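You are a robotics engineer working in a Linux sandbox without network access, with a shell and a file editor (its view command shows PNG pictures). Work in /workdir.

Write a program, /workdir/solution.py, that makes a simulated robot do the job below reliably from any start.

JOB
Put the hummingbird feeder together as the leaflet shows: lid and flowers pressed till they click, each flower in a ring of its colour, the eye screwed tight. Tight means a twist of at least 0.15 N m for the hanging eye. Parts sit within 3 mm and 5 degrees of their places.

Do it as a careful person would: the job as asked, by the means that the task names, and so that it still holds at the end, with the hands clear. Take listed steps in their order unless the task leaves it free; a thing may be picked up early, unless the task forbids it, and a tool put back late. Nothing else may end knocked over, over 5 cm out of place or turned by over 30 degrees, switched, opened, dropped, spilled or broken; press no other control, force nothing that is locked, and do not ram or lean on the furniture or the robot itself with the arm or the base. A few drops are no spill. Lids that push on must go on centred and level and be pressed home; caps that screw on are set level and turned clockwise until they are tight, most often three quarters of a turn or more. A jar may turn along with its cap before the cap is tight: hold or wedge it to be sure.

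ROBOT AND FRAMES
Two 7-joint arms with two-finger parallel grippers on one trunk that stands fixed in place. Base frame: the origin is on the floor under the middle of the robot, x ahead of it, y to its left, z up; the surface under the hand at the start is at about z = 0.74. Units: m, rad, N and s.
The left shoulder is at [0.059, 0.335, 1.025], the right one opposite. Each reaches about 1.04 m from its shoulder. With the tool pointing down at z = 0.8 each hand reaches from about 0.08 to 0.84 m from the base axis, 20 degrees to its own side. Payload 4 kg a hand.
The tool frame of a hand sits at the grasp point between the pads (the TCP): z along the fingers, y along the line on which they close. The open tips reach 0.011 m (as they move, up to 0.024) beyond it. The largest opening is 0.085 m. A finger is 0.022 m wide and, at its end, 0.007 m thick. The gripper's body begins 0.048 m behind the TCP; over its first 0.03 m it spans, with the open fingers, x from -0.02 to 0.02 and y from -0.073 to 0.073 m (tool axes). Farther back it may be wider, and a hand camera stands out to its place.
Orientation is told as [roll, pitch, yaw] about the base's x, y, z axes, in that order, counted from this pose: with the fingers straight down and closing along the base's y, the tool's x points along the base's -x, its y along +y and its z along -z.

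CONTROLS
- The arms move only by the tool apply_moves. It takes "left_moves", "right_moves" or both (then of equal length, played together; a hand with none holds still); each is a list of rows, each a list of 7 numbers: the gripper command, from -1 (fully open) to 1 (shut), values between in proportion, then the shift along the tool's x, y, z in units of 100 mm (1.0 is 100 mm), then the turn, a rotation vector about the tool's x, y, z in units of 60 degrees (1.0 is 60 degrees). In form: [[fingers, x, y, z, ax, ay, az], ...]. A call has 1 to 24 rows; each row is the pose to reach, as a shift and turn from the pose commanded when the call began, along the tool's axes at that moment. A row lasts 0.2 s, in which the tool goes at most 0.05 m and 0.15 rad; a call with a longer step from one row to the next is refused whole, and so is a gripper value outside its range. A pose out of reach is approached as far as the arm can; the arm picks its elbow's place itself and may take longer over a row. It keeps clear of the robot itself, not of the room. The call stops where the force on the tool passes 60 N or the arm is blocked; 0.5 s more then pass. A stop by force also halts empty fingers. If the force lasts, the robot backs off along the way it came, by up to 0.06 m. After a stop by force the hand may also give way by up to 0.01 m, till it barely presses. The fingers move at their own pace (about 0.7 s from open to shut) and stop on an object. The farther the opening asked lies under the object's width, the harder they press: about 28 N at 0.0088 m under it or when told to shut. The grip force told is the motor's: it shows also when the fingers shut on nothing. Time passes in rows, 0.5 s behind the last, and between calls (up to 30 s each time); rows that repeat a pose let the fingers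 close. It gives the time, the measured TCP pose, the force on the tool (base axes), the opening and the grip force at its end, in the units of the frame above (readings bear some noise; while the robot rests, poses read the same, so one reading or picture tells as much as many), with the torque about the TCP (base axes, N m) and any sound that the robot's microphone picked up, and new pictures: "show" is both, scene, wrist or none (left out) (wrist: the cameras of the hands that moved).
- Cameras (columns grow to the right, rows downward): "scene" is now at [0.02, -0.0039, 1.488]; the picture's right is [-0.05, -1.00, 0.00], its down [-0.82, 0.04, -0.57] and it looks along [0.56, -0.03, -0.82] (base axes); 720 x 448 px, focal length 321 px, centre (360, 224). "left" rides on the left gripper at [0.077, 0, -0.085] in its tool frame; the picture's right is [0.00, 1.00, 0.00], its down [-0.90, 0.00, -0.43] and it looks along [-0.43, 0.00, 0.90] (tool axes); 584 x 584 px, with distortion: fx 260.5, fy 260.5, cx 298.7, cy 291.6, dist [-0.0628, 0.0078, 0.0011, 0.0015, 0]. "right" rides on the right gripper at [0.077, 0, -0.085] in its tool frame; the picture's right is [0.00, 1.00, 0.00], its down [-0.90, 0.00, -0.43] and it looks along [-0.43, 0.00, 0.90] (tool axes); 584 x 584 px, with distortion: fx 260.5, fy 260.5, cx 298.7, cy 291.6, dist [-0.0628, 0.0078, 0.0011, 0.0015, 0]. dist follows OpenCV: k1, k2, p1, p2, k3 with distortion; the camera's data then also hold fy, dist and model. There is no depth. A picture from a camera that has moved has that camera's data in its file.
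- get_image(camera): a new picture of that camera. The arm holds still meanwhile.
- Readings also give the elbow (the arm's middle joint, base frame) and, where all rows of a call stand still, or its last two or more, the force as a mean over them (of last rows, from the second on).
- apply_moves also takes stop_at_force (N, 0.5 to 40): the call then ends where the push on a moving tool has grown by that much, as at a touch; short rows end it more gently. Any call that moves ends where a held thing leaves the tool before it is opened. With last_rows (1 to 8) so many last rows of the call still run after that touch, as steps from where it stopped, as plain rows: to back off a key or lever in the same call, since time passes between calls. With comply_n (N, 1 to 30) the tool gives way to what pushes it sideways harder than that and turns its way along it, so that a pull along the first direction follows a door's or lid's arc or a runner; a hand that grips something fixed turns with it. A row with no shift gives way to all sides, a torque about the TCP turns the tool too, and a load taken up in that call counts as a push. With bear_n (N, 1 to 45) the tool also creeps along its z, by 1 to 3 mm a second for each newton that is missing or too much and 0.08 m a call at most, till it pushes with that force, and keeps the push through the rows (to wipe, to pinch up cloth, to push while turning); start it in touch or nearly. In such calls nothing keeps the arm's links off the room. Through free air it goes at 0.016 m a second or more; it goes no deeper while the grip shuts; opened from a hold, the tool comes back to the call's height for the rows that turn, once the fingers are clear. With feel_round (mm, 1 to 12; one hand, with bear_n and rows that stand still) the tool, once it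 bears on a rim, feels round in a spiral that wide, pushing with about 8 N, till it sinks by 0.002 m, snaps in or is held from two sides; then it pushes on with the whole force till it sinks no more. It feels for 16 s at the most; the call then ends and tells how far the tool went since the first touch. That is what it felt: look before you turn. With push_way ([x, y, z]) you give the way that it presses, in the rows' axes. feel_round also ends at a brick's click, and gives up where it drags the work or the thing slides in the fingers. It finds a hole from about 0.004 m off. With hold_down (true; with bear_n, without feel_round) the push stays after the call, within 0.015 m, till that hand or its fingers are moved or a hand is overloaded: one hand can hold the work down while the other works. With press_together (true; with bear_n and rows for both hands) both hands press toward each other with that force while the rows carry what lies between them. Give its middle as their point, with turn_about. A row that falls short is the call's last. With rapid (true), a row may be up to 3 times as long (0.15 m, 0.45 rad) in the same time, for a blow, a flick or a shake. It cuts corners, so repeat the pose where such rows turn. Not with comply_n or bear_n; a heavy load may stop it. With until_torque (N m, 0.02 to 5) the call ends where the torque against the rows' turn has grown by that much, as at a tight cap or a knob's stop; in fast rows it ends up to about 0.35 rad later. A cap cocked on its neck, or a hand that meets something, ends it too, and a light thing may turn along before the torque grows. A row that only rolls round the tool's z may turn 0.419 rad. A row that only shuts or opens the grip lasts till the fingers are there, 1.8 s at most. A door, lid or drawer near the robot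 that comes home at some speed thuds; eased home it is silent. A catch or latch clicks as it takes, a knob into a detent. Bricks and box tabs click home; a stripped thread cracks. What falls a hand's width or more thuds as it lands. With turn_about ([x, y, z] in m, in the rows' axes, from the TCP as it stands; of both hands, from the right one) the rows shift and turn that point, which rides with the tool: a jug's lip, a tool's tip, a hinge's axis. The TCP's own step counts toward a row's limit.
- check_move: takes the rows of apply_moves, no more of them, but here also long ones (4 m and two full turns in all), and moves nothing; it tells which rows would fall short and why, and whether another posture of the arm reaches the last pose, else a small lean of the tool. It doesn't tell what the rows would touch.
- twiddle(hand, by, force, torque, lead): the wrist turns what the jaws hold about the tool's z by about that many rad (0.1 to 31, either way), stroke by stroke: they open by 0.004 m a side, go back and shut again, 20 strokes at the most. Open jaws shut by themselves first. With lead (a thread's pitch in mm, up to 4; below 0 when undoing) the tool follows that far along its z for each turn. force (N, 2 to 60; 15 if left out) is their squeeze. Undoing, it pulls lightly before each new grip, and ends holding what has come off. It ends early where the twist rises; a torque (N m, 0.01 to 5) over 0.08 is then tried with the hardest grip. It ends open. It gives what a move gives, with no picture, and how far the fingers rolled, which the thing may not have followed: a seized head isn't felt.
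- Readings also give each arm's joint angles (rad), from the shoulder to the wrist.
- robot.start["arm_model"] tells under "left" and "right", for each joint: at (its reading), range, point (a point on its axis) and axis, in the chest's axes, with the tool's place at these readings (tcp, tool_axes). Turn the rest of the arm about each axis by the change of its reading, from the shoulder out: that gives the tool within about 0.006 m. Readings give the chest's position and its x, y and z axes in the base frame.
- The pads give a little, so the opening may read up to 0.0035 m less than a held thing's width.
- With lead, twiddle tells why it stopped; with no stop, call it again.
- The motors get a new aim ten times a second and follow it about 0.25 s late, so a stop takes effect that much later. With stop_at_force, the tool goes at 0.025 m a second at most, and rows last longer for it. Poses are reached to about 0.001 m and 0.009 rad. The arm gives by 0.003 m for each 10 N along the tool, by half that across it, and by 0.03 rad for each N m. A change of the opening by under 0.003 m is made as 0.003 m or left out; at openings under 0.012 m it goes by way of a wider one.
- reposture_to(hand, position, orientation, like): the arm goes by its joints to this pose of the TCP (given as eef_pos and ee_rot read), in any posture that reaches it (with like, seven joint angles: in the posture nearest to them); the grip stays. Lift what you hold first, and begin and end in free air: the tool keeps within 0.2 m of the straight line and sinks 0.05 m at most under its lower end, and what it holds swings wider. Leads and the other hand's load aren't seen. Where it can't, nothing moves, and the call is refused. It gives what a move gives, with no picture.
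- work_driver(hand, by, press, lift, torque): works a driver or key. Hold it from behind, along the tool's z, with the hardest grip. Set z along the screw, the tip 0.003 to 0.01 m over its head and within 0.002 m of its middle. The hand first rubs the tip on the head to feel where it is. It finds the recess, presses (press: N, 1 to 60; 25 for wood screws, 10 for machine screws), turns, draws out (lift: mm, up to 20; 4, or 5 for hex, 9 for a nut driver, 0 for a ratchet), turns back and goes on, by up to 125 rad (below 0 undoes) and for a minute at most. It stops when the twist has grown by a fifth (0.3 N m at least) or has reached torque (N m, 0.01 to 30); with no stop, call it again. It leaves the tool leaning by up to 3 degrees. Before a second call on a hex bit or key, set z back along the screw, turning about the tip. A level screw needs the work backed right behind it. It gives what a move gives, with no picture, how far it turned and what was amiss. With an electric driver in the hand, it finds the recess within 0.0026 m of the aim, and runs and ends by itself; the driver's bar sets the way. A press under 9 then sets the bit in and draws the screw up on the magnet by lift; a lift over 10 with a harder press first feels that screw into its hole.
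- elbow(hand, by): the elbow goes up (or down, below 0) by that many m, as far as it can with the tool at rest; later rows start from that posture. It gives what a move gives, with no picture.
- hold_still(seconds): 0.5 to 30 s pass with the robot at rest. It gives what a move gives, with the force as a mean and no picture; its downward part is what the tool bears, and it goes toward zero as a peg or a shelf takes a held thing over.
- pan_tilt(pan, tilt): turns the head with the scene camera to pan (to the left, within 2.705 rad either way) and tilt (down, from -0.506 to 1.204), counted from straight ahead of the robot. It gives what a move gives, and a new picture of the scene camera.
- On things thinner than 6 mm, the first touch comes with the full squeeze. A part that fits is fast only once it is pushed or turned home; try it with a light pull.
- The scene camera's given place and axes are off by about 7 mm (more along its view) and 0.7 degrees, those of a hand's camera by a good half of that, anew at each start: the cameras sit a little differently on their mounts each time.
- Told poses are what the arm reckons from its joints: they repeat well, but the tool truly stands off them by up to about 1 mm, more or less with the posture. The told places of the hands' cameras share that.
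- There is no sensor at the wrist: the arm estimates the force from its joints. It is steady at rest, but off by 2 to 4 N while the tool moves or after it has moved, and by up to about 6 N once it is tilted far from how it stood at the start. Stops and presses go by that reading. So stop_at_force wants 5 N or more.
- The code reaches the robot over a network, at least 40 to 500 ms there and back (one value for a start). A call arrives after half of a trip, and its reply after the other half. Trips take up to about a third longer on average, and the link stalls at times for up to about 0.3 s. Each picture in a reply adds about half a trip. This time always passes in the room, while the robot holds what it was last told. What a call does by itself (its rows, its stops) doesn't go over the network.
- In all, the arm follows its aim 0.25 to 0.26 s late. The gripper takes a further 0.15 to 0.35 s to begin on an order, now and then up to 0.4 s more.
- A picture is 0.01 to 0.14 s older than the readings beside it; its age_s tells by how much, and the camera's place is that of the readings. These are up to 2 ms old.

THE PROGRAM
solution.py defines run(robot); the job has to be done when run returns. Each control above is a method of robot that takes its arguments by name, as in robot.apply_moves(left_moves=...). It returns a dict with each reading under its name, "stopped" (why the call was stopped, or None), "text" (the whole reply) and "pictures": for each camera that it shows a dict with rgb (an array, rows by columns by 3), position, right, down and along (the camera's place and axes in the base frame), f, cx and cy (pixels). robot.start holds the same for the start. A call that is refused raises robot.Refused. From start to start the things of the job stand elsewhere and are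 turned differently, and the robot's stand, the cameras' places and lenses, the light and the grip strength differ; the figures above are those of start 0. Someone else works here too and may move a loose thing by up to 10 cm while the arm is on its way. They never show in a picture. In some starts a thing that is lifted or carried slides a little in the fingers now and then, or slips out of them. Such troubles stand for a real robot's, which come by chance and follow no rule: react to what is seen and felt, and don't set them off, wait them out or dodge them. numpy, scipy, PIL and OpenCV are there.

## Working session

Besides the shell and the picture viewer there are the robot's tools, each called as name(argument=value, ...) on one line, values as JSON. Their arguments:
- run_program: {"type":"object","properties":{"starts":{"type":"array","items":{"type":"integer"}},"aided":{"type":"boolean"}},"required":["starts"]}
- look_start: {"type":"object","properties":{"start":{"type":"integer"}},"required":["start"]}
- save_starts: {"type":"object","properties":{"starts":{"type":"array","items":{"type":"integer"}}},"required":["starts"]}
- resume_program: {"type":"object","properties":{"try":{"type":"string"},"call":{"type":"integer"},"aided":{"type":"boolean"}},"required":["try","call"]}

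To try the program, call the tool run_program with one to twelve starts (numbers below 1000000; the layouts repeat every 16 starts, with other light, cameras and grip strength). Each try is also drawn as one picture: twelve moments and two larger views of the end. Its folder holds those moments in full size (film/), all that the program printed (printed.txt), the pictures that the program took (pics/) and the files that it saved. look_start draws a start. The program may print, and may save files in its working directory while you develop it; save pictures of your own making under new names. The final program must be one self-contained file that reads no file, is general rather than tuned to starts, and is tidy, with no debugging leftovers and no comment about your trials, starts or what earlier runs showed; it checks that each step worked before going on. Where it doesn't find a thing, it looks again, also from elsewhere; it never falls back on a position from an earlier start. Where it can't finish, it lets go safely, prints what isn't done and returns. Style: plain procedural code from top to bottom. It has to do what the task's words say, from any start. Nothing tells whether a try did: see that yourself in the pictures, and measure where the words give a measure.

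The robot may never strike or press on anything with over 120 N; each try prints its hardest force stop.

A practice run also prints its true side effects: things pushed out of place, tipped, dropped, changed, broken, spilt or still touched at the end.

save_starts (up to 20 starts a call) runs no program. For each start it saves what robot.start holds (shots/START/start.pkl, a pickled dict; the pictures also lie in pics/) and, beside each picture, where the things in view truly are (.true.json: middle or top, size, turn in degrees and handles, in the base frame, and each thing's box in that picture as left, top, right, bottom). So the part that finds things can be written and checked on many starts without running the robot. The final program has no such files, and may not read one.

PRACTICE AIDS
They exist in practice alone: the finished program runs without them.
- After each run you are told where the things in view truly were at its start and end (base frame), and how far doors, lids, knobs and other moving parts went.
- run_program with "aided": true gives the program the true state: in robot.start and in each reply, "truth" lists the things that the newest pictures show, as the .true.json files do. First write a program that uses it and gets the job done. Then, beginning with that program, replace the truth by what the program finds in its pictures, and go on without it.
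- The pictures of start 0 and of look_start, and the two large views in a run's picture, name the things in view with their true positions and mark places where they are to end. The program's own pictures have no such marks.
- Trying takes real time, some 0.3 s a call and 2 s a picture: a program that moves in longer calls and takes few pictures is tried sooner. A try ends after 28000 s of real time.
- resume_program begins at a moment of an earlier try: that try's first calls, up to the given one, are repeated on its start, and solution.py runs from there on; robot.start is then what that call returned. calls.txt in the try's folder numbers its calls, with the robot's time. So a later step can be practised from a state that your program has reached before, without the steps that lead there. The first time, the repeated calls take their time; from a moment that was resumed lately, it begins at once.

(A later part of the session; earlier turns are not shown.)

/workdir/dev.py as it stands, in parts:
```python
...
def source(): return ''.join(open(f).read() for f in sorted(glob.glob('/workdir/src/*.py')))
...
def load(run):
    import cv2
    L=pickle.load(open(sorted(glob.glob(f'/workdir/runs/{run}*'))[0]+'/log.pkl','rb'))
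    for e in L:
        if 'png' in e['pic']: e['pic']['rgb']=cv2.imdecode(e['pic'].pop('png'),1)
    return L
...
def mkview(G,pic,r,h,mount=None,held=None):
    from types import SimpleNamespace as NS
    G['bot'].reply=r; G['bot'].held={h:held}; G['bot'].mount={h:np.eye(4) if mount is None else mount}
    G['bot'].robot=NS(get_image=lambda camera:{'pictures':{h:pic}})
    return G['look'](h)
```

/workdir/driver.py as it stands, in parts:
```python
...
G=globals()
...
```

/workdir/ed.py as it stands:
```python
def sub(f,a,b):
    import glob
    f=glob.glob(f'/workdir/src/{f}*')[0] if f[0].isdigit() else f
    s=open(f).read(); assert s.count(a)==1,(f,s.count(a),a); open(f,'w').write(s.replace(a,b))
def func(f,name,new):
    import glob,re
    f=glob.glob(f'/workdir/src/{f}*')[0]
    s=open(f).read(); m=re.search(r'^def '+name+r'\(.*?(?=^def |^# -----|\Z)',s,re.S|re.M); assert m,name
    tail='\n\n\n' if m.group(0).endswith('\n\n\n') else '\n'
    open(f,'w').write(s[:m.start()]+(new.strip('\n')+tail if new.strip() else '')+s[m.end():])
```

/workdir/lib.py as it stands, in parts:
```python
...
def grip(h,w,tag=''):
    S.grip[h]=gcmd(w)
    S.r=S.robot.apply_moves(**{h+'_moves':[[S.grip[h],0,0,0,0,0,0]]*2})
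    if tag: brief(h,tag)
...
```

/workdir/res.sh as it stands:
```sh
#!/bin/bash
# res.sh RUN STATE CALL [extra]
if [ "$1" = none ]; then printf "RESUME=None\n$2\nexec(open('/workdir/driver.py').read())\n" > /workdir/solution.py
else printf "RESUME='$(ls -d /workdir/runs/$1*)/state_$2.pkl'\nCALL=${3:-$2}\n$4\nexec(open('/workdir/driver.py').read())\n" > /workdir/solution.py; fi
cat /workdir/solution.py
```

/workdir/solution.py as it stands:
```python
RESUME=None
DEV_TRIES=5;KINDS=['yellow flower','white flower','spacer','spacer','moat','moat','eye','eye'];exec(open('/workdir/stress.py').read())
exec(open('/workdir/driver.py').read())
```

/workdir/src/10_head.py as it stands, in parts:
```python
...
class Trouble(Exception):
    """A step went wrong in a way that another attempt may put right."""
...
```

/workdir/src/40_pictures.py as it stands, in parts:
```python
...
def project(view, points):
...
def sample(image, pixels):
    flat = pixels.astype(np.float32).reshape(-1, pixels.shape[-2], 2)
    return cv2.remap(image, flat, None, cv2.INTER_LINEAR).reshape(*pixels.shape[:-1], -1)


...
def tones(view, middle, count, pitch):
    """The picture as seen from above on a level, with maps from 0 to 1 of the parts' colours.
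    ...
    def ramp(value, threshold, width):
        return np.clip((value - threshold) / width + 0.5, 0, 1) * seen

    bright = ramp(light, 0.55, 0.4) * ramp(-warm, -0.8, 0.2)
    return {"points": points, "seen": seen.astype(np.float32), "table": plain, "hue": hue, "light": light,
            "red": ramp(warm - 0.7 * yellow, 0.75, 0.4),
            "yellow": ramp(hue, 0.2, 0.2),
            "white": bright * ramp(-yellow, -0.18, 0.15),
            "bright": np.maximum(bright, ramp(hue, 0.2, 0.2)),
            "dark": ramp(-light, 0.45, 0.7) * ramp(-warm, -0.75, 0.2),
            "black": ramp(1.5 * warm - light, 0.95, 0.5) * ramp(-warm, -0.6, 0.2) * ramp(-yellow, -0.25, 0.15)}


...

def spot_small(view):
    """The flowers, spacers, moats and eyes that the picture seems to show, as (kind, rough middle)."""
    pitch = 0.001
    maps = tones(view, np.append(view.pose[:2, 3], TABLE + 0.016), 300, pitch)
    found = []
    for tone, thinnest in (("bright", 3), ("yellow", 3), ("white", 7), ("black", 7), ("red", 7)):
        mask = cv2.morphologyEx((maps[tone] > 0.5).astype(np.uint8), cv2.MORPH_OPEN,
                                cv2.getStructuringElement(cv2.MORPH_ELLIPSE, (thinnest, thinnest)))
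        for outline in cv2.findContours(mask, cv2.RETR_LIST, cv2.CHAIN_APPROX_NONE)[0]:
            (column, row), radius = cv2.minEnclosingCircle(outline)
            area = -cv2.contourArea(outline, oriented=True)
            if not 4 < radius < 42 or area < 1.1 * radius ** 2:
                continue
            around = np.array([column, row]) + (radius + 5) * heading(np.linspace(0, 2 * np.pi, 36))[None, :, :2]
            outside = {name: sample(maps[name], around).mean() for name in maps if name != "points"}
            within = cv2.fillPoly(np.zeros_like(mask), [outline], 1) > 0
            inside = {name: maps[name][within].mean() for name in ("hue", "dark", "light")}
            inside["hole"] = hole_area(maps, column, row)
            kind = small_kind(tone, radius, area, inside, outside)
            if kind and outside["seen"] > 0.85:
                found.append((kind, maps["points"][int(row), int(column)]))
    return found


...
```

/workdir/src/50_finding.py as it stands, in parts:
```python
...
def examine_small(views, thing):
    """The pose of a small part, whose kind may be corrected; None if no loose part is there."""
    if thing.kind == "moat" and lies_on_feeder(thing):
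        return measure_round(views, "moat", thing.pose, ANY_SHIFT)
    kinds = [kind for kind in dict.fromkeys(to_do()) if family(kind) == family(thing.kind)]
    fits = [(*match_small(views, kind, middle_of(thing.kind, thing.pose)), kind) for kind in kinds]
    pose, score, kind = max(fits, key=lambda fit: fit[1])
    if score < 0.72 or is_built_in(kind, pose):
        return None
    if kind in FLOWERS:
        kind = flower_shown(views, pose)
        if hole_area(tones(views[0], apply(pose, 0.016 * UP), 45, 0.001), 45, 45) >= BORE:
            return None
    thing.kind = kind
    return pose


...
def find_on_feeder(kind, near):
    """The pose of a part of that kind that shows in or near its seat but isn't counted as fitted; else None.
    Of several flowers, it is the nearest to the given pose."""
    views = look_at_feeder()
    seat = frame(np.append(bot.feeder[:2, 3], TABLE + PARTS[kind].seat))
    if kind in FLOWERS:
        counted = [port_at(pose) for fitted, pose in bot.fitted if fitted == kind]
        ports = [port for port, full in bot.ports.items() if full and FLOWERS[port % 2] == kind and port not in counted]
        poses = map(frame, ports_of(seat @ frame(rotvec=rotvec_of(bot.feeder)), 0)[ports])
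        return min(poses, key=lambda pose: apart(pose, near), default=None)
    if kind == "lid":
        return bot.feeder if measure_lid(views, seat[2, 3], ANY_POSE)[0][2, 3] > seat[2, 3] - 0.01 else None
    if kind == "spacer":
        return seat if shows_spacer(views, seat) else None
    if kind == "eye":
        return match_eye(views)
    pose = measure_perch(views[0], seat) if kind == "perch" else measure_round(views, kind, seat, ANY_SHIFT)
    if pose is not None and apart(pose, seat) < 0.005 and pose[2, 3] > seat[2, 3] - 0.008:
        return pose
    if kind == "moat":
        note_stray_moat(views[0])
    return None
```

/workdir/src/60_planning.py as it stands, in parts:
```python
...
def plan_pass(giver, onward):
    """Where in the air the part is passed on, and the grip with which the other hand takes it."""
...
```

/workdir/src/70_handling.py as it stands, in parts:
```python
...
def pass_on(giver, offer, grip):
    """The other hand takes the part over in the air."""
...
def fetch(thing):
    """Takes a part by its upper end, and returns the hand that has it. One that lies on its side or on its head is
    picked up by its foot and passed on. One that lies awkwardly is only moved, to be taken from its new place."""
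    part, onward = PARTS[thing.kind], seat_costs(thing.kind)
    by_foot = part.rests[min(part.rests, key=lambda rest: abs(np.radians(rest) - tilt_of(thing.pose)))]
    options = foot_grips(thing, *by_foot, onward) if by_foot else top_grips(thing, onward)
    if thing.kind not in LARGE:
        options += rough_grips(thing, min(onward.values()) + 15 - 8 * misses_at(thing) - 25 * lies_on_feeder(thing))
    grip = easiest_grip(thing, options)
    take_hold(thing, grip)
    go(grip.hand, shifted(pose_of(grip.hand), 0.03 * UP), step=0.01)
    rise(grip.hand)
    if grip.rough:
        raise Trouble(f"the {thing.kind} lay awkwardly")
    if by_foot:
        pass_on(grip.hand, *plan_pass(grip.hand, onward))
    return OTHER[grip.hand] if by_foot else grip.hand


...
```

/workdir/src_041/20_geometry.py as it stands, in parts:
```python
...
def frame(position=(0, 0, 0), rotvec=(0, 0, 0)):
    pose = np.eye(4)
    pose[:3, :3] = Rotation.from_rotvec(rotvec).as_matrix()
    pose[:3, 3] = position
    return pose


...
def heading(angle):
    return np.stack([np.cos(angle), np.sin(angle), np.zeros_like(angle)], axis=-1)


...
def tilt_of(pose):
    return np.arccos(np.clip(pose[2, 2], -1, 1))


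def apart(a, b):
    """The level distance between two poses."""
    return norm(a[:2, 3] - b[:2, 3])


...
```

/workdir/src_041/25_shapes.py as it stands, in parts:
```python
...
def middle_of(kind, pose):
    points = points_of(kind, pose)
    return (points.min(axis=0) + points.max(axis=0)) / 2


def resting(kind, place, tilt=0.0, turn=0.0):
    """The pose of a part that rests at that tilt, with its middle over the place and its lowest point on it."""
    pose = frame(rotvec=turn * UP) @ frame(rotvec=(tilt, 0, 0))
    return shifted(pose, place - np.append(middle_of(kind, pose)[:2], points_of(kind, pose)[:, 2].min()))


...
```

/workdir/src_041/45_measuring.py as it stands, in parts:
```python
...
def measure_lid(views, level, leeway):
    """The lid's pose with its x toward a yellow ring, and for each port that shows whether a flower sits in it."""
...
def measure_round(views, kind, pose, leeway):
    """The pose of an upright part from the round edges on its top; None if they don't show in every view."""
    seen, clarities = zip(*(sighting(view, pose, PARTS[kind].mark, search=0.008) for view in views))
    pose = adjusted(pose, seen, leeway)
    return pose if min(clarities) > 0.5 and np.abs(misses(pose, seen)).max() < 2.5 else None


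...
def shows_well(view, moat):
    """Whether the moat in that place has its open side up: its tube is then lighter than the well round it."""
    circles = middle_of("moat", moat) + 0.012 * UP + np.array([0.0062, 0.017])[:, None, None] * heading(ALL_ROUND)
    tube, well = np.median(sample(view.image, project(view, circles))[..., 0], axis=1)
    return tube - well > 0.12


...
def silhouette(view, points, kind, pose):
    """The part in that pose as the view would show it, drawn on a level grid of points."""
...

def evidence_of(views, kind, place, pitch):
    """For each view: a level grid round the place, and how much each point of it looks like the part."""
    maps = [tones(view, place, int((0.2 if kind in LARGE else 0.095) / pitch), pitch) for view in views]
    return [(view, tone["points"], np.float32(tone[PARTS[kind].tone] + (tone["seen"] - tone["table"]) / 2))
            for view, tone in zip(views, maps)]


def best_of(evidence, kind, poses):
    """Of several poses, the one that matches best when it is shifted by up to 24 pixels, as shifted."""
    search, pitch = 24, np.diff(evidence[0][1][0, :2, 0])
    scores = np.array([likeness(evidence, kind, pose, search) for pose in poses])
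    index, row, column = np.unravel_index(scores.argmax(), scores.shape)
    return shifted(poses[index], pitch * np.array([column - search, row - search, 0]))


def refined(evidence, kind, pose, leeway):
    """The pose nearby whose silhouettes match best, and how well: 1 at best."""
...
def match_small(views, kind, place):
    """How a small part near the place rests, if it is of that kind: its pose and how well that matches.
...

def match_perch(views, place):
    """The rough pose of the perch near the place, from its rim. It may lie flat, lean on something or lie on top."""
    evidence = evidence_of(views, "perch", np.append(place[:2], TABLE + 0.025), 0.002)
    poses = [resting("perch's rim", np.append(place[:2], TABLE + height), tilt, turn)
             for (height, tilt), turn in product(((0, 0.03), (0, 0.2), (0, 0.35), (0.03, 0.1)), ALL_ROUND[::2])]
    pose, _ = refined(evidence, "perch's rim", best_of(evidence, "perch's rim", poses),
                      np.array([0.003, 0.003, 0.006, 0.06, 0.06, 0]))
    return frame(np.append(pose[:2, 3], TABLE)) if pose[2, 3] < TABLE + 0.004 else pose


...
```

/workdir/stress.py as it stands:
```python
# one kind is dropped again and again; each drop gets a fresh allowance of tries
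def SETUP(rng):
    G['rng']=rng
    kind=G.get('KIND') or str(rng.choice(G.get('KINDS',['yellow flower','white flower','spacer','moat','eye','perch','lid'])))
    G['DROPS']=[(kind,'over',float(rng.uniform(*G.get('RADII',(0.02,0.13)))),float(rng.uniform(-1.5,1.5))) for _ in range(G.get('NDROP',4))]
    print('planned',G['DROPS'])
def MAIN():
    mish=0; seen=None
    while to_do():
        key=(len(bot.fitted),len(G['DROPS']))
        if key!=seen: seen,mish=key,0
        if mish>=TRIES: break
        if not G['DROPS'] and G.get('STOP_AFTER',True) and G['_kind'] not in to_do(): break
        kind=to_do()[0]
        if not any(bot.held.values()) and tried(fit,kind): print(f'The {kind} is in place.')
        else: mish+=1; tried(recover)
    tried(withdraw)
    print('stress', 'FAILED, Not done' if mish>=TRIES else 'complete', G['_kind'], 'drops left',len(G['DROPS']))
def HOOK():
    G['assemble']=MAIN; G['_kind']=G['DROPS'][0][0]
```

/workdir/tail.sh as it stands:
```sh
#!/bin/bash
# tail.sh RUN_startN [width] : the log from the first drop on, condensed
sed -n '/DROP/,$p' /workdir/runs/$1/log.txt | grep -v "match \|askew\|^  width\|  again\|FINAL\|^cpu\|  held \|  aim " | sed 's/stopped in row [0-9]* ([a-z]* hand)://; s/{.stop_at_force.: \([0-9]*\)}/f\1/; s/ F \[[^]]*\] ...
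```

View /workdir/pics/a.png

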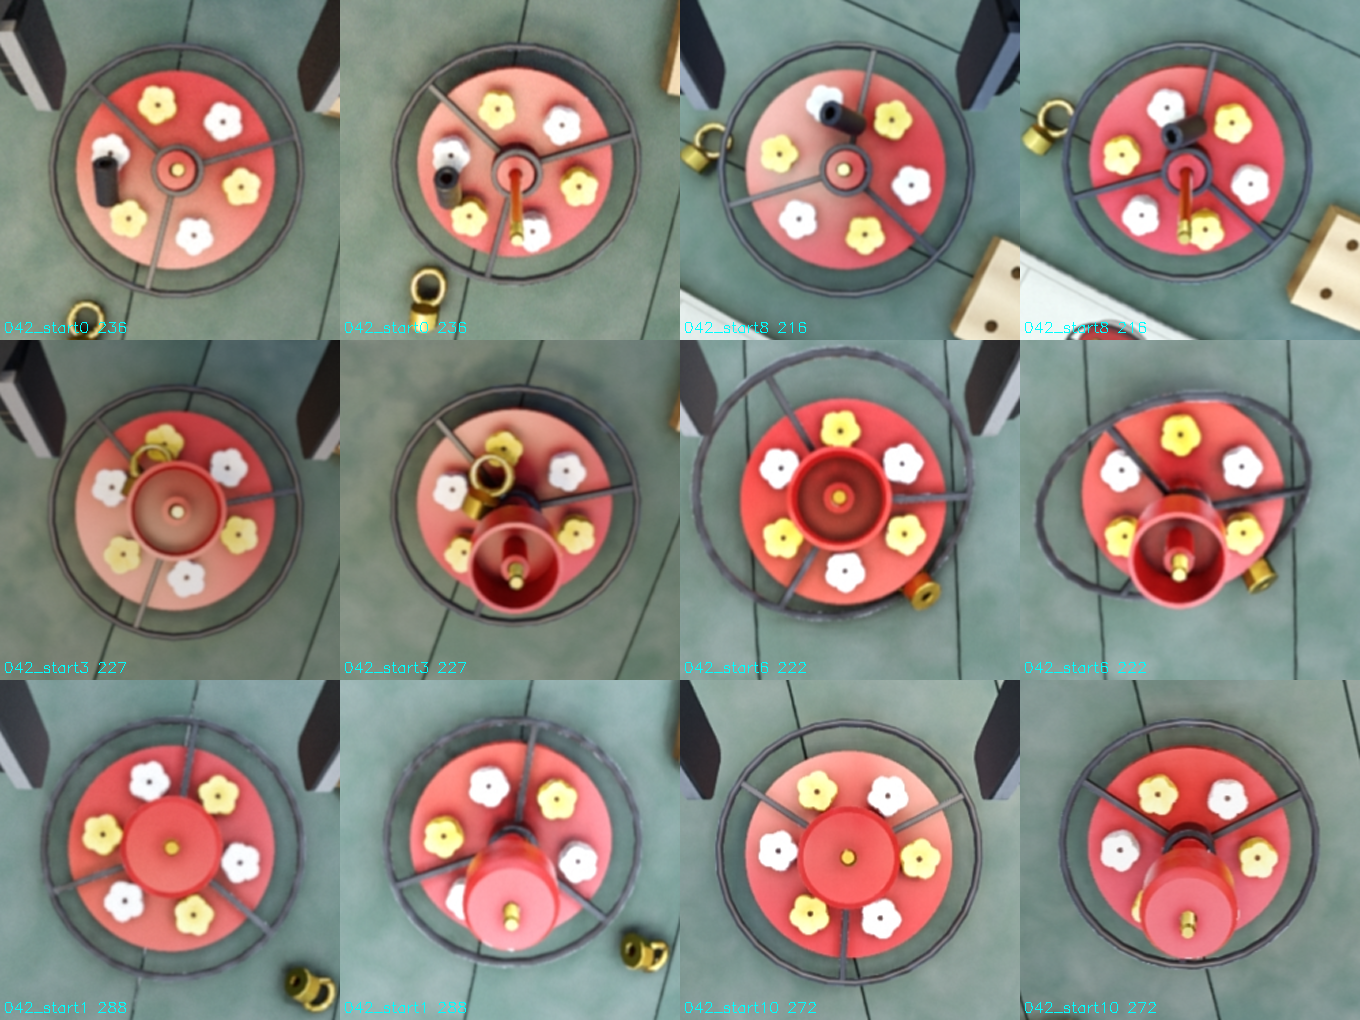

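```bash
cd /workdir && for s in 1 10; do echo "=== $s"; ./tail.sh 042_start$s 110 | grep -v "survey\|^    #" | tail -42 | head -34; done
```

```text
=== 1
  examine True moat at [ 0.366 -0.073  0.752] tilt 0 turn 0
  pick right b-45 l20  0.056
Trouble: the moat slipped out of the right hand.
== #825 t=1605 moat
  on feeder False 111111
  examine True moat at [ 0.356 -0.075  0.752] tilt 0 turn 0
  pick right b165 l20  0.056
  DROP ('moat', 'over', 0.08541537719520283, -0.46465034916127634) [0.4371 0.0038 0.92  ]
Trouble: the moat slipped out of the right hand.
== #881 t=1706 moat
  on feeder False 111111
  examine True moat at [0.41  0.02  0.768] tilt 90 turn 62
  pick left b151 l0  0.056
     CARRY FAILED right False [ 0.5423 -0.0295  1.0061] [ 0.405  -0.0042  0.92  ] b-164 l-19 b-15 l38 [-0.333,
  lower above 1.4
  on feeder False 111111
Trouble: the moat doesn't sit right.
== #967 t=1884 moat
  on feeder False 111111
  examine False moat at [ 0.517 -0.035  0.799] tilt 0 turn 0
  SHIFT 0
  PINCH [ 0.5177 -0.0348  0.852 ] 0.007
Trouble: no moat is to be seen.
== #1077 t=2120 moat
  on feeder False 111111
  examine False moat at [ 0.562 -0.034  0.799] tilt 0 turn 0
  SHIFT 166
  PINCH [ 0.5626 -0.0343  0.852 ] 0.007
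Trouble: no moat is to be seen.
== #1187 t=2350 moat
  on feeder False 111111
  examine False moat at [ 0.517 -0.023  0.799] tilt 0 turn 0
  SHIFT 62
  PINCH [ 0.5182 -0.0234  0.852 ] 0.007
=== 10
Trouble: the moat lay awkwardly.
== #814 t=1783 moat
  on feeder False 111111
  examine True moat at [0.401 0.079 0.752] tilt 0 turn 0
  pick right b0 l20  0.056
  DROP ('moat', 'over', 0.07320462269154199, 0.8367672134394168) [ 0.4282 -0.11    0.9202]
Trouble: the moat slipped out of the right hand.
== #872 t=1927 moat
  on feeder False 111111
  examine True moat at [ 0.678 -0.321  0.768] tilt 90 turn 153
  pick right b-116 l0  0.056
     CARRY FAILED left False [0.5416 0.0301 1.0063] [ 0.3778 -0.0696  0.92  ] b164 l-19 b-1 l38 [-0.325, 0.85,
      REFUSED reposture_to it found no way there; nothing moved {'position': [0.38, -0.07, 1.0], 'like': [0.67
     CARRY FAILED left False [0.5416 0.0301 1.0063] [ 0.3455 -0.1455  0.92  ] b164 l-19 b-1 l38 [-0.325, 0.85,
  lower above -2.1
  on feeder False 111111
Trouble: the moat doesn't sit right.
== #957 t=2122 moat
  on feeder False 111111
  examine False moat at [ 0.495 -0.071  0.799] tilt 0 turn 0
  SHIFT -119
  PINCH [ 0.494  -0.0724  0.852 ] 0.007
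Trouble: no moat is to be seen.
== #1073 t=2402 moat
  on feeder False 111111
  examine False moat at [ 0.472 -0.109  0.799] tilt 0 turn 0
  SHIFT 90
  PINCH [ 0.4721 -0.1111  0.852 ] 0.007
Trouble: no moat is to be seen.
== #1185 t=2681 moat
  on feeder False 111111
  examine False moat at [ 0.473 -0.064  0.799] tilt 0 turn 0
  SHIFT 3
  PINCH [ 0.4727 -0.0659  0.852 ] 0.007
```

```bash
cd /workdir && cat > t_stray.py <<'E'
from dev import *
import sys
exec(source())
for a in sys.argv[2:]:
    L=load(a); kind=sys.argv[1]
    idx=[i for i,e in enumerate(L) if e['tag']=='examine '+kind]
    for i in idx[1::2]:
        views=[mkview(globals(),e['pic'],e['r'],e['h'],e.get('mount')) for e in (L[i],L[i-1])]
        f=L[i]['feeder']
        if apart(views[0].pose,f)>0.12: continue
        pose,score=match_small(views,kind,views[0].pose[:3,3])
        fine=evidence_of(views,kind,np.append(views[0].pose[:2,3],TABLE+0.016),0.0005)
        p2,s2=refined(fine,kind,pose,np.array([.002,.002,.004,.2,.2,.2]))
        print(a,i,(middle_of(kind,pose)-f[:3,3]*[1,1,0]).round(3),round(np.degrees(tilt_of(pose))),round(score,2),'|',(middle_of(kind,p2)-f[:3,3]*[1,1,0]).round(3),round(np.degrees(tilt_of(p2))),round(s2,2))
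E
python3 t_stray.py spacer 042_start0 042_start8; python3 t_stray.py eye 042_start5 042_start6; cat > t_well.py <<'E'
from dev import *
import sys
exec(source())
for a in sorted(glob.glob('runs/04[12]_*')):
    L=load(a[5:]+'')if not a.endswith('start1') else pickle.load(open(a+'/log.pkl','rb'))
    import cv2
    idx=[i for i,e in enumerate(L) if e['tag']=='confirm moat']
    if not idx: continue
    e=L[idx[-1]]
    if 'png' in e['pic']: e['pic']['rgb']=cv2.imdecode(e['pic'].pop('png'),1)
    v=mkview(globals(),e['pic'],e['r'],e['h'],e.get('mount'))
    lid,_=measure_lid([v],TABLE+0.026,np.array([0.02, 0.02, 0, 0, 0, 0.3]))
    moat=frame(np.append(lid[:2,3],TABLE+0.085))
    circles = middle_of("moat", moat) + 0.012 * UP + np.array([0.0062, 0.017])[:, None, None] * heading(ALL_ROUND)
    tube, well = np.median(sample(v.image, project(v, circles))[..., 0], axis=1)
    print(a[5:],round(tube-well,2),end='; ')
E
python3 t_well.py
```

```text
042_start0 118 [-0.046 -0.019  0.781] 90 0.66 | [-0.046 -0.019  0.78 ] 92 0.69
042_start0 178 [-0.046 -0.019  0.781] 90 0.68 | [-0.046 -0.019  0.781] 90 0.71
042_start8 96 [-0.031 -0.026  0.798] 0 0.73 | [-0.029 -0.022  0.795] 2 0.64
042_start8 126 [-0.031 -0.026  0.798] 0 0.73 | [-0.029 -0.021  0.793] 4 0.66
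042_start8 146 [0.03  0.064 0.766] 90 0.26 | [0.03  0.064 0.766] 90 0.29
042_start8 186 [-0.028 -0.026  0.782] 0 0.73 | [-0.027 -0.022  0.787] 7 0.75
042_start8 218 [-0.029 -0.026  0.783] 0 0.73 | [-0.028 -0.021  0.788] 6 0.73
042_start5 165 [ 0.086 -0.034  0.793] 108 0.75 | [ 0.086 -0.034  0.793] 107 0.78
042_start6 172 [ 0.059 -0.072  0.786] 0 0.61 | [ 0.059 -0.074  0.784] 6 0.66
042_start6 240 [ 0.058 -0.072  0.785] 0 0.64 | [ 0.058 -0.075  0.782] 6 0.68
041_start0 0.5; 041_start1 0.8; 041_start10 0.69; 041_start11 0.68; 041_start2 0.62; 041_start3 0.39; 041_start4 -1.29; 041_start5 0.66; 041_start6 -0.95; 041_start7 0.69; 041_start8 0.39; 042_start1 -0.5; 042_start10 -0.54; 042_start2 0.55; 042_start3 0.43; 042_start5 0.66; 042_start6 0.82; 042_start7 0.8; 042_start9 0.75; 
```

```bash
cd /workdir && python3 - <<'E'
from ed import *
sub('45','def match_perch(views, place):','''def match_stray(views, kind, place):
    """The rough pose of a small part that lies on the lid, where it can lean at any tilt, and how well that matches."""
    rough, fine = (evidence_of(views, kind, np.append(place[:2], LID_TOP + 0.016), pitch) for pitch in (0.001, 0.0005))
    fits = []
    for tilt in np.radians(np.arange(0, 181, 30)):
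        poses = [resting(kind, np.append(place[:2], LID_TOP + 0.002), tilt, turn) for turn in ALL_ROUND]
        fits.append(refined(fine, kind, best_of(rough, kind, poses), np.array([0.002, 0.002, 0.002, 0, 0, 0.12])))
    return max(fits, key=lambda fit: fit[1])


def match_perch(views, place):''')
E
cat > t_stray.py <<'E'
from dev import *
import sys
exec(source())
for a in sys.argv[2:]:
    L=load(a); kind=sys.argv[1]
    idx=[i for i,e in enumerate(L) if e['tag']=='examine '+kind]
    for i in idx[1::2]:
        views=[mkview(globals(),e['pic'],e['r'],e['h'],e.get('mount')) for e in (L[i],L[i-1])]
        f=L[i]['feeder']
        if apart(views[0].pose,f)>0.12: continue
        pose,score=match_small(views,kind,views[0].pose[:3,3]); t0=time.time()
        p2,s2=match_stray(views,kind,views[0].pose[:3,3])
        print(a,i,(middle_of(kind,pose)-f[:3,3]*[1,1,0]).round(3),round(np.degrees(tilt_of(pose))),round(score,2),'|',(middle_of(kind,p2)-f[:3,3]*[1,1,0]).round(3),round(np.degrees(tilt_of(p2))),round(s2,2),round(time.time()-t0,1))
E
python3 t_stray.py spacer 042_start0 042_start8; python3 t_stray.py eye 042_start5 042_start6;  python3 t_stray.py "yellow flower" 041_start10 042_start4 042_start11
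```

```text
042_start0 118 [-0.046 -0.019  0.781] 90 0.66 | [-0.045 -0.02   0.785] 120 0.62 1.5
042_start0 178 [-0.046 -0.019  0.781] 90 0.68 | [-0.046 -0.02   0.785] 120 0.63 1.4
042_start8 96 [-0.031 -0.026  0.798] 0 0.73 | [-0.026 -0.016  0.798] 30 0.64 1.3
042_start8 126 [-0.031 -0.026  0.798] 0 0.73 | [-0.026 -0.015  0.796] 30 0.63 1.4
042_start8 146 [0.03  0.064 0.766] 90 0.26 | [0.015 0.069 0.762] 120 0.3 1.5
042_start8 186 [-0.028 -0.026  0.782] 0 0.73 | [-0.028 -0.023  0.787] 180 0.68 1.2
042_start8 218 [-0.029 -0.026  0.783] 0 0.73 | [-0.029 -0.022  0.788] 0 0.67 1.3
042_start5 165 [ 0.086 -0.034  0.793] 108 0.75 | [ 0.086 -0.033  0.784] 90 0.75 2.1
042_start6 172 [ 0.059 -0.072  0.786] 0 0.61 | [ 0.059 -0.073  0.792] 0 0.56 2.7
042_start6 240 [ 0.058 -0.072  0.785] 0 0.64 | [ 0.051 -0.02   0.781] 120 0.63 2.5
041_start10 44 [-0.05   0.011  0.786] 53 0.86 | [-0.049  0.012  0.786] 60 0.89 1.3
041_start10 62 [-0.05   0.012  0.784] 53 0.86 | [-0.05   0.011  0.786] 60 0.88 1.3
042_start4 45 [-0.059  0.102  0.76 ] 180 0.87 | [-0.059  0.102  0.74 ] 0 0.91 1.8
042_start4 58 [-0.032  0.007  0.789] 0 0.89 | [-0.032  0.004  0.795] 120 0.85 1.1
042_start4 92 [-0.082  0.043  0.759] 180 0.84 | [-0.083  0.043  0.74 ] 0 0.83 1.7
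042_start4 117 [-0.037  0.001  0.789] 0 0.93 | [-0.037 -0.002  0.796] 120 0.87 1.2
042_start11 45 [-0.022 -0.081  0.754] 53 0.81 | [-0.023 -0.083  0.76 ] 60 0.8 1.5
042_start11 87 [-0.052 -0.076  0.76 ] 180 0.81 | [-0.052 -0.076  0.755] 150 0.83 1.6
```

```bash
cd /workdir && cat > t_ev.py <<'E'
from dev import *
import sys
exec(source())
ims=[]
for a,i in (('042_start0',118),('042_start8',96)):
    L=load(a); kind='spacer'
    views=[mkview(globals(),e['pic'],e['r'],e['h'],e.get('mount')) for e in (L[i],L[i-1])]
    pose,s=match_stray(views,kind,views[0].pose[:3,3])
    for v,pts,shown in evidence_of(views,kind,np.append(views[0].pose[:2,3],LID_TOP+0.016),0.0005):
        im=cv2.cvtColor(np.uint8(np.clip(shown/1.5,0,1)*255),cv2.COLOR_GRAY2BGR)
        sil=np.uint8(silhouette(v,pts,kind,pose)>0.5)
        cv2.drawContours(im,cv2.findContours(sil,cv2.RETR_LIST,cv2.CHAIN_APPROX_NONE)[0],-1,(0,0,255),1)
        ims.append(im[50:-50,50:-50])
cv2.imwrite('pics/a.png',np.hstack(ims))
E
python3 t_ev.py
```

```text
(no output)
```

View /workdir/pics/a.png

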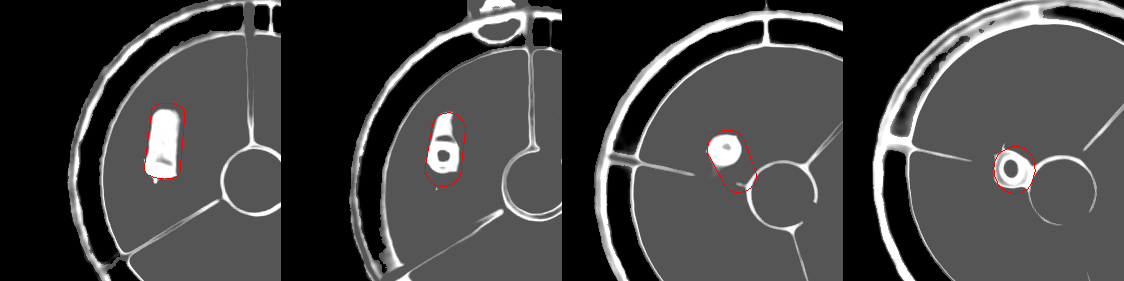

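```bash
cd /workdir && python3 - <<'E'
from ed import *
sub('40','''            "dark": ramp(''','''            "dim": ramp(-red, -0.5, 0.5) * ramp(-light, 0.3, 0.3),
            "dark": ramp(''')
func('45','evidence_of','''
def evidence_of(views, kind, place, pitch):
    """For each view: a level grid round the place, and how much each point of it looks like the part.
    On the lid the black spacer mirrors the red, and is only dim."""
    maps = [tones(view, place, int((0.2 if kind in LARGE else 0.095) / pitch), pitch) for view in views]
    name = "dim" if kind == "spacer" and place[2] > LID_TOP else PARTS[kind].tone
    return [(view, tone["points"], np.float32(tone[name] + (tone["seen"] - tone["table"]) / 2))
            for view, tone in zip(views, maps)]
''')
E
python3 t_stray.py spacer 042_start0 042_start8; python3 t_ev.py
```

```text
042_start0 118 [-0.046 -0.019  0.781] 90 0.66 | [-0.045 -0.02   0.792] 60 0.62 1.3
042_start0 178 [-0.046 -0.019  0.781] 90 0.68 | [-0.046 -0.02   0.794] 120 0.63 1.4
042_start8 96 [-0.031 -0.026  0.798] 0 0.73 | [-0.028 -0.011  0.788] 60 0.6 1.3
042_start8 126 [-0.031 -0.026  0.798] 0 0.73 | [-0.028 -0.011  0.788] 60 0.6 1.2
042_start8 146 [0.03  0.064 0.766] 90 0.26 | [0.024 0.081 0.753] 150 0.35 1.5
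042_start8 186 [-0.028 -0.026  0.782] 0 0.73 | [-0.032 -0.015  0.798] 30 0.63 1.4
042_start8 218 [-0.029 -0.026  0.783] 0 0.73 | [-0.032 -0.014  0.798] 150 0.63 1.3
```

View /workdir/pics/a.png

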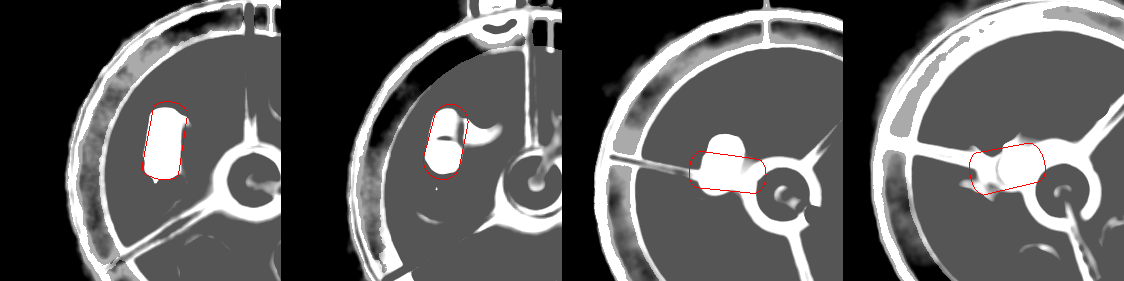

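```bash
cd /workdir && python3 - <<'E'
from ed import *
func('45','evidence_of','''
def evidence_of(views, kind, place, pitch):
    """For each view: a level grid round the place, and how much each point of it looks like the part."""
    maps = [tones(view, place, int((0.2 if kind in LARGE else 0.095) / pitch), pitch) for view in views]
    return [(view, tone["points"], np.float32(tone[PARTS[kind].tone] + (tone["seen"] - tone["table"]) / 2))
            for view, tone in zip(views, maps)]
''')
func('45','match_stray','''
def match_stray_spacer(views, place):
    """The pose of the spacer if it leans on something on the lid, and how well that matches. It mirrors the red there
    and is only dim. So is the perch, but that is thinner."""
    place = np.append(place[:2], LID_TOP)
    maps = [tones(view, place + 0.016 * UP, 95, 0.001) for view in views]
    evidence = [(view, tone["points"], without_thin(np.float32(tone["dim"]), 9)) for view, tone in zip(views, maps)]
    poses = [resting("spacer", place, tilt, turn) for tilt, turn in product((0.5, 1, 1.5), ALL_ROUND)]
    return refined(evidence, "spacer", best_of(evidence, "spacer", poses), np.array([0.002] * 3 + [0.2] * 3))
''')
sub('40','''        mask = cv2.morphologyEx((maps[tone] > 0.5).astype(np.uint8), cv2.MORPH_OPEN,
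                                cv2.getStructuringElement(cv2.MORPH_ELLIPSE, (thinnest, thinnest)))
''','''        mask = without_thin((maps[tone] > 0.5).astype(np.uint8), thinnest)
''')
sub('40','def spot_small(view):','''def without_thin(image, thinnest):
    return cv2.morphologyEx(image, cv2.MORPH_OPEN, cv2.getStructuringElement(cv2.MORPH_ELLIPSE, (thinnest, thinnest)))


def spot_small(view):''')
E
sed -i 's/match_stray(views,kind,/match_stray_spacer(views,/' t_stray.py; python3 t_stray.py spacer 042_start0 042_start8
cat > t_stray2.py <<'E'
# is the stray spacer spotted from above the feeder, and are there false ones?
from dev import *
import sys
exec(source())
def old(v): return [(k,p) for k,p in spot_small(v) if k=='spacer']
def new(v):
    maps=tones(v,np.append(v.pose[:2,3],LID_TOP+0.016),95,0.001)
    m=without_thin(np.float32(maps['dim']),11)*(norm((maps['points']-v.pose[:3,3])[...,:2],axis=2)<0.1)
    return int((m>0.5).sum())
for a in sys.argv[1:]:
    L=load(a); idx=[i for i,e in enumerate(L) if e['tag'] in('confirm spacer','confirm perch')]
    out=[]
    for i in idx:
        e=L[i]; v=mkview(globals(),e['pic'],e['r'],e['h'],e.get('mount'))
        if apart(v.pose,e['feeder'])<0.02: out.append((e['tag'][8],sum(apart(frame(p),v.pose)<0.12 for k,p in old(v)),new(v)))
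    print(a,out)
E
python3 t_stray2.py 042_start0 042_start8 042_start2 042_start3 042_start5 042_start6 042_start7 042_start9 041_start2 041_start8
```

```text
042_start0 118 [-0.046 -0.019  0.781] 90 0.66 | [-0.046 -0.02   0.792] 46 0.76 0.3
042_start0 178 [-0.046 -0.019  0.781] 90 0.68 | [-0.046 -0.02   0.791] 43 0.74 0.3
042_start8 96 [-0.031 -0.026  0.798] 0 0.73 | [-0.031 -0.016  0.796] 32 0.74 0.2
042_start8 126 [-0.031 -0.026  0.798] 0 0.73 | [-0.03  -0.015  0.796] 33 0.75 0.2
042_start8 146 [0.03  0.064 0.766] 90 0.26 | [0.021 0.081 0.781] 117 0.51 0.3
042_start8 186 [-0.028 -0.026  0.782] 0 0.73 | [-0.032 -0.015  0.797] 29 0.77 0.2
042_start8 218 [-0.029 -0.026  0.783] 0 0.73 | [-0.033 -0.014  0.798] 30 0.75 0.2
042_start0 [('p', np.int64(0), 89), ('s', 0, 197), ('s', 0, 100), ('s', np.int64(1), 736), ('s', 0, 697), ('s', 0, 622), ('s', np.int64(1), 868), ('s', 0, 747), ('s', 0, 755)]
042_start8 [('p', 0, 340), ('s', np.int64(1), 1559), ('s', np.int64(1), 1068), ('s', 0, 772), ('s', np.int64(1), 633), ('s', np.int64(1), 1000), ('s', np.int64(1), 2725), ('s', np.int64(1), 1161)]
042_start2 [('p', 0, 1502), ('s', 0, 1221)]
042_start3 [('p', np.int64(0), 114), ('s', 0, 392)]
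042_start5 [('p', np.int64(0), 1464), ('s', 0, 89)]
042_start6 [('p', np.int64(0), 2358), ('s', 0, 1169)]
042_start7 [('p', np.int64(0), 1091), ('s', 0, 552)]
042_start9 [('p', np.int64(0), 1376), ('s', 0, 1601)]
041_start2 [('p', np.int64(0), 0), ('p', 0, 324), ('p', 0, 1870), ('s', 0, 1604), ('s', 0, 1340)]
041_start8 [('p', 0, 1257), ('s', np.int64(0), 737), ('s', 0, 241)]
```

```bash
cd /workdir && python3 - <<'E'
from ed import *
sub('50','''        return measure_round(views, "moat", thing.pose, ANY_SHIFT)
''','''        return measure_round(views, "moat", thing.pose, ANY_SHIFT)
    if thing.kind == "spacer" and 0.02 < apart(thing.pose, bot.feeder) < 0.08:
        pose, score = match_stray_spacer(views, middle_of("spacer", thing.pose))
        return pose if score > 0.68 else None
''')
sub('50','''    if pose is not None and apart(pose, seat) < 0.005 and pose[2, 3] > seat[2, 3] - 0.008:
        return pose
''','''    if pose is not None and apart(pose, seat) < 0.005 and pose[2, 3] > seat[2, 3] - 0.008:
        return pose if kind == "perch" or shows_well(views[0], pose) else None
''')
sub('70','''    if by_foot:
        pass_on(grip.hand, *plan_pass(grip.hand, onward))
    return OTHER[grip.hand] if by_foot else grip.hand
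''','''    if not by_foot:
        return grip.hand
    pass_on(grip.hand, *plan_pass(grip.hand, onward))
    if thing.kind == "moat" and grip.tilt < 2:
        raise Trouble("the moat lay on its side, so it isn't known which way up it is")
    return OTHER[grip.hand]
''')
sub('stress.py',"""    kind=G.get('KIND') or str(rng.choice(G.get('KINDS',['yellow flower','white flower','spacer','moat','eye','perch','lid'])))""",
"""    kind=G.get('KIND') or str(rng.choice(G.get('KINDS',['yellow flower','white flower','spacer','moat','eye','perch','lid'])))""")
sub('stress.py',"G.get('RADII',(0.02,0.13))","G.get('RADII',(0.0,0.2) if kind in('lid','perch') else (0.01,0.14))")
E
python3 -c "
from dev import *
exec(source())
print([ (i,len(l)) for i,l in enumerate(source().split('\n')) if len(l)>120])"
./res.sh none "DEV_TRIES=5;SEED=5;KINDS=['lid','lid','perch','perch','white flower'];exec(open('/workdir/stress.py').read())"
```

```text
[]
RESUME=None
DEV_TRIES=5;SEED=5;KINDS=['lid','lid','perch','perch','white flower'];exec(open('/workdir/stress.py').read())
exec(open('/workdir/driver.py').read())
```

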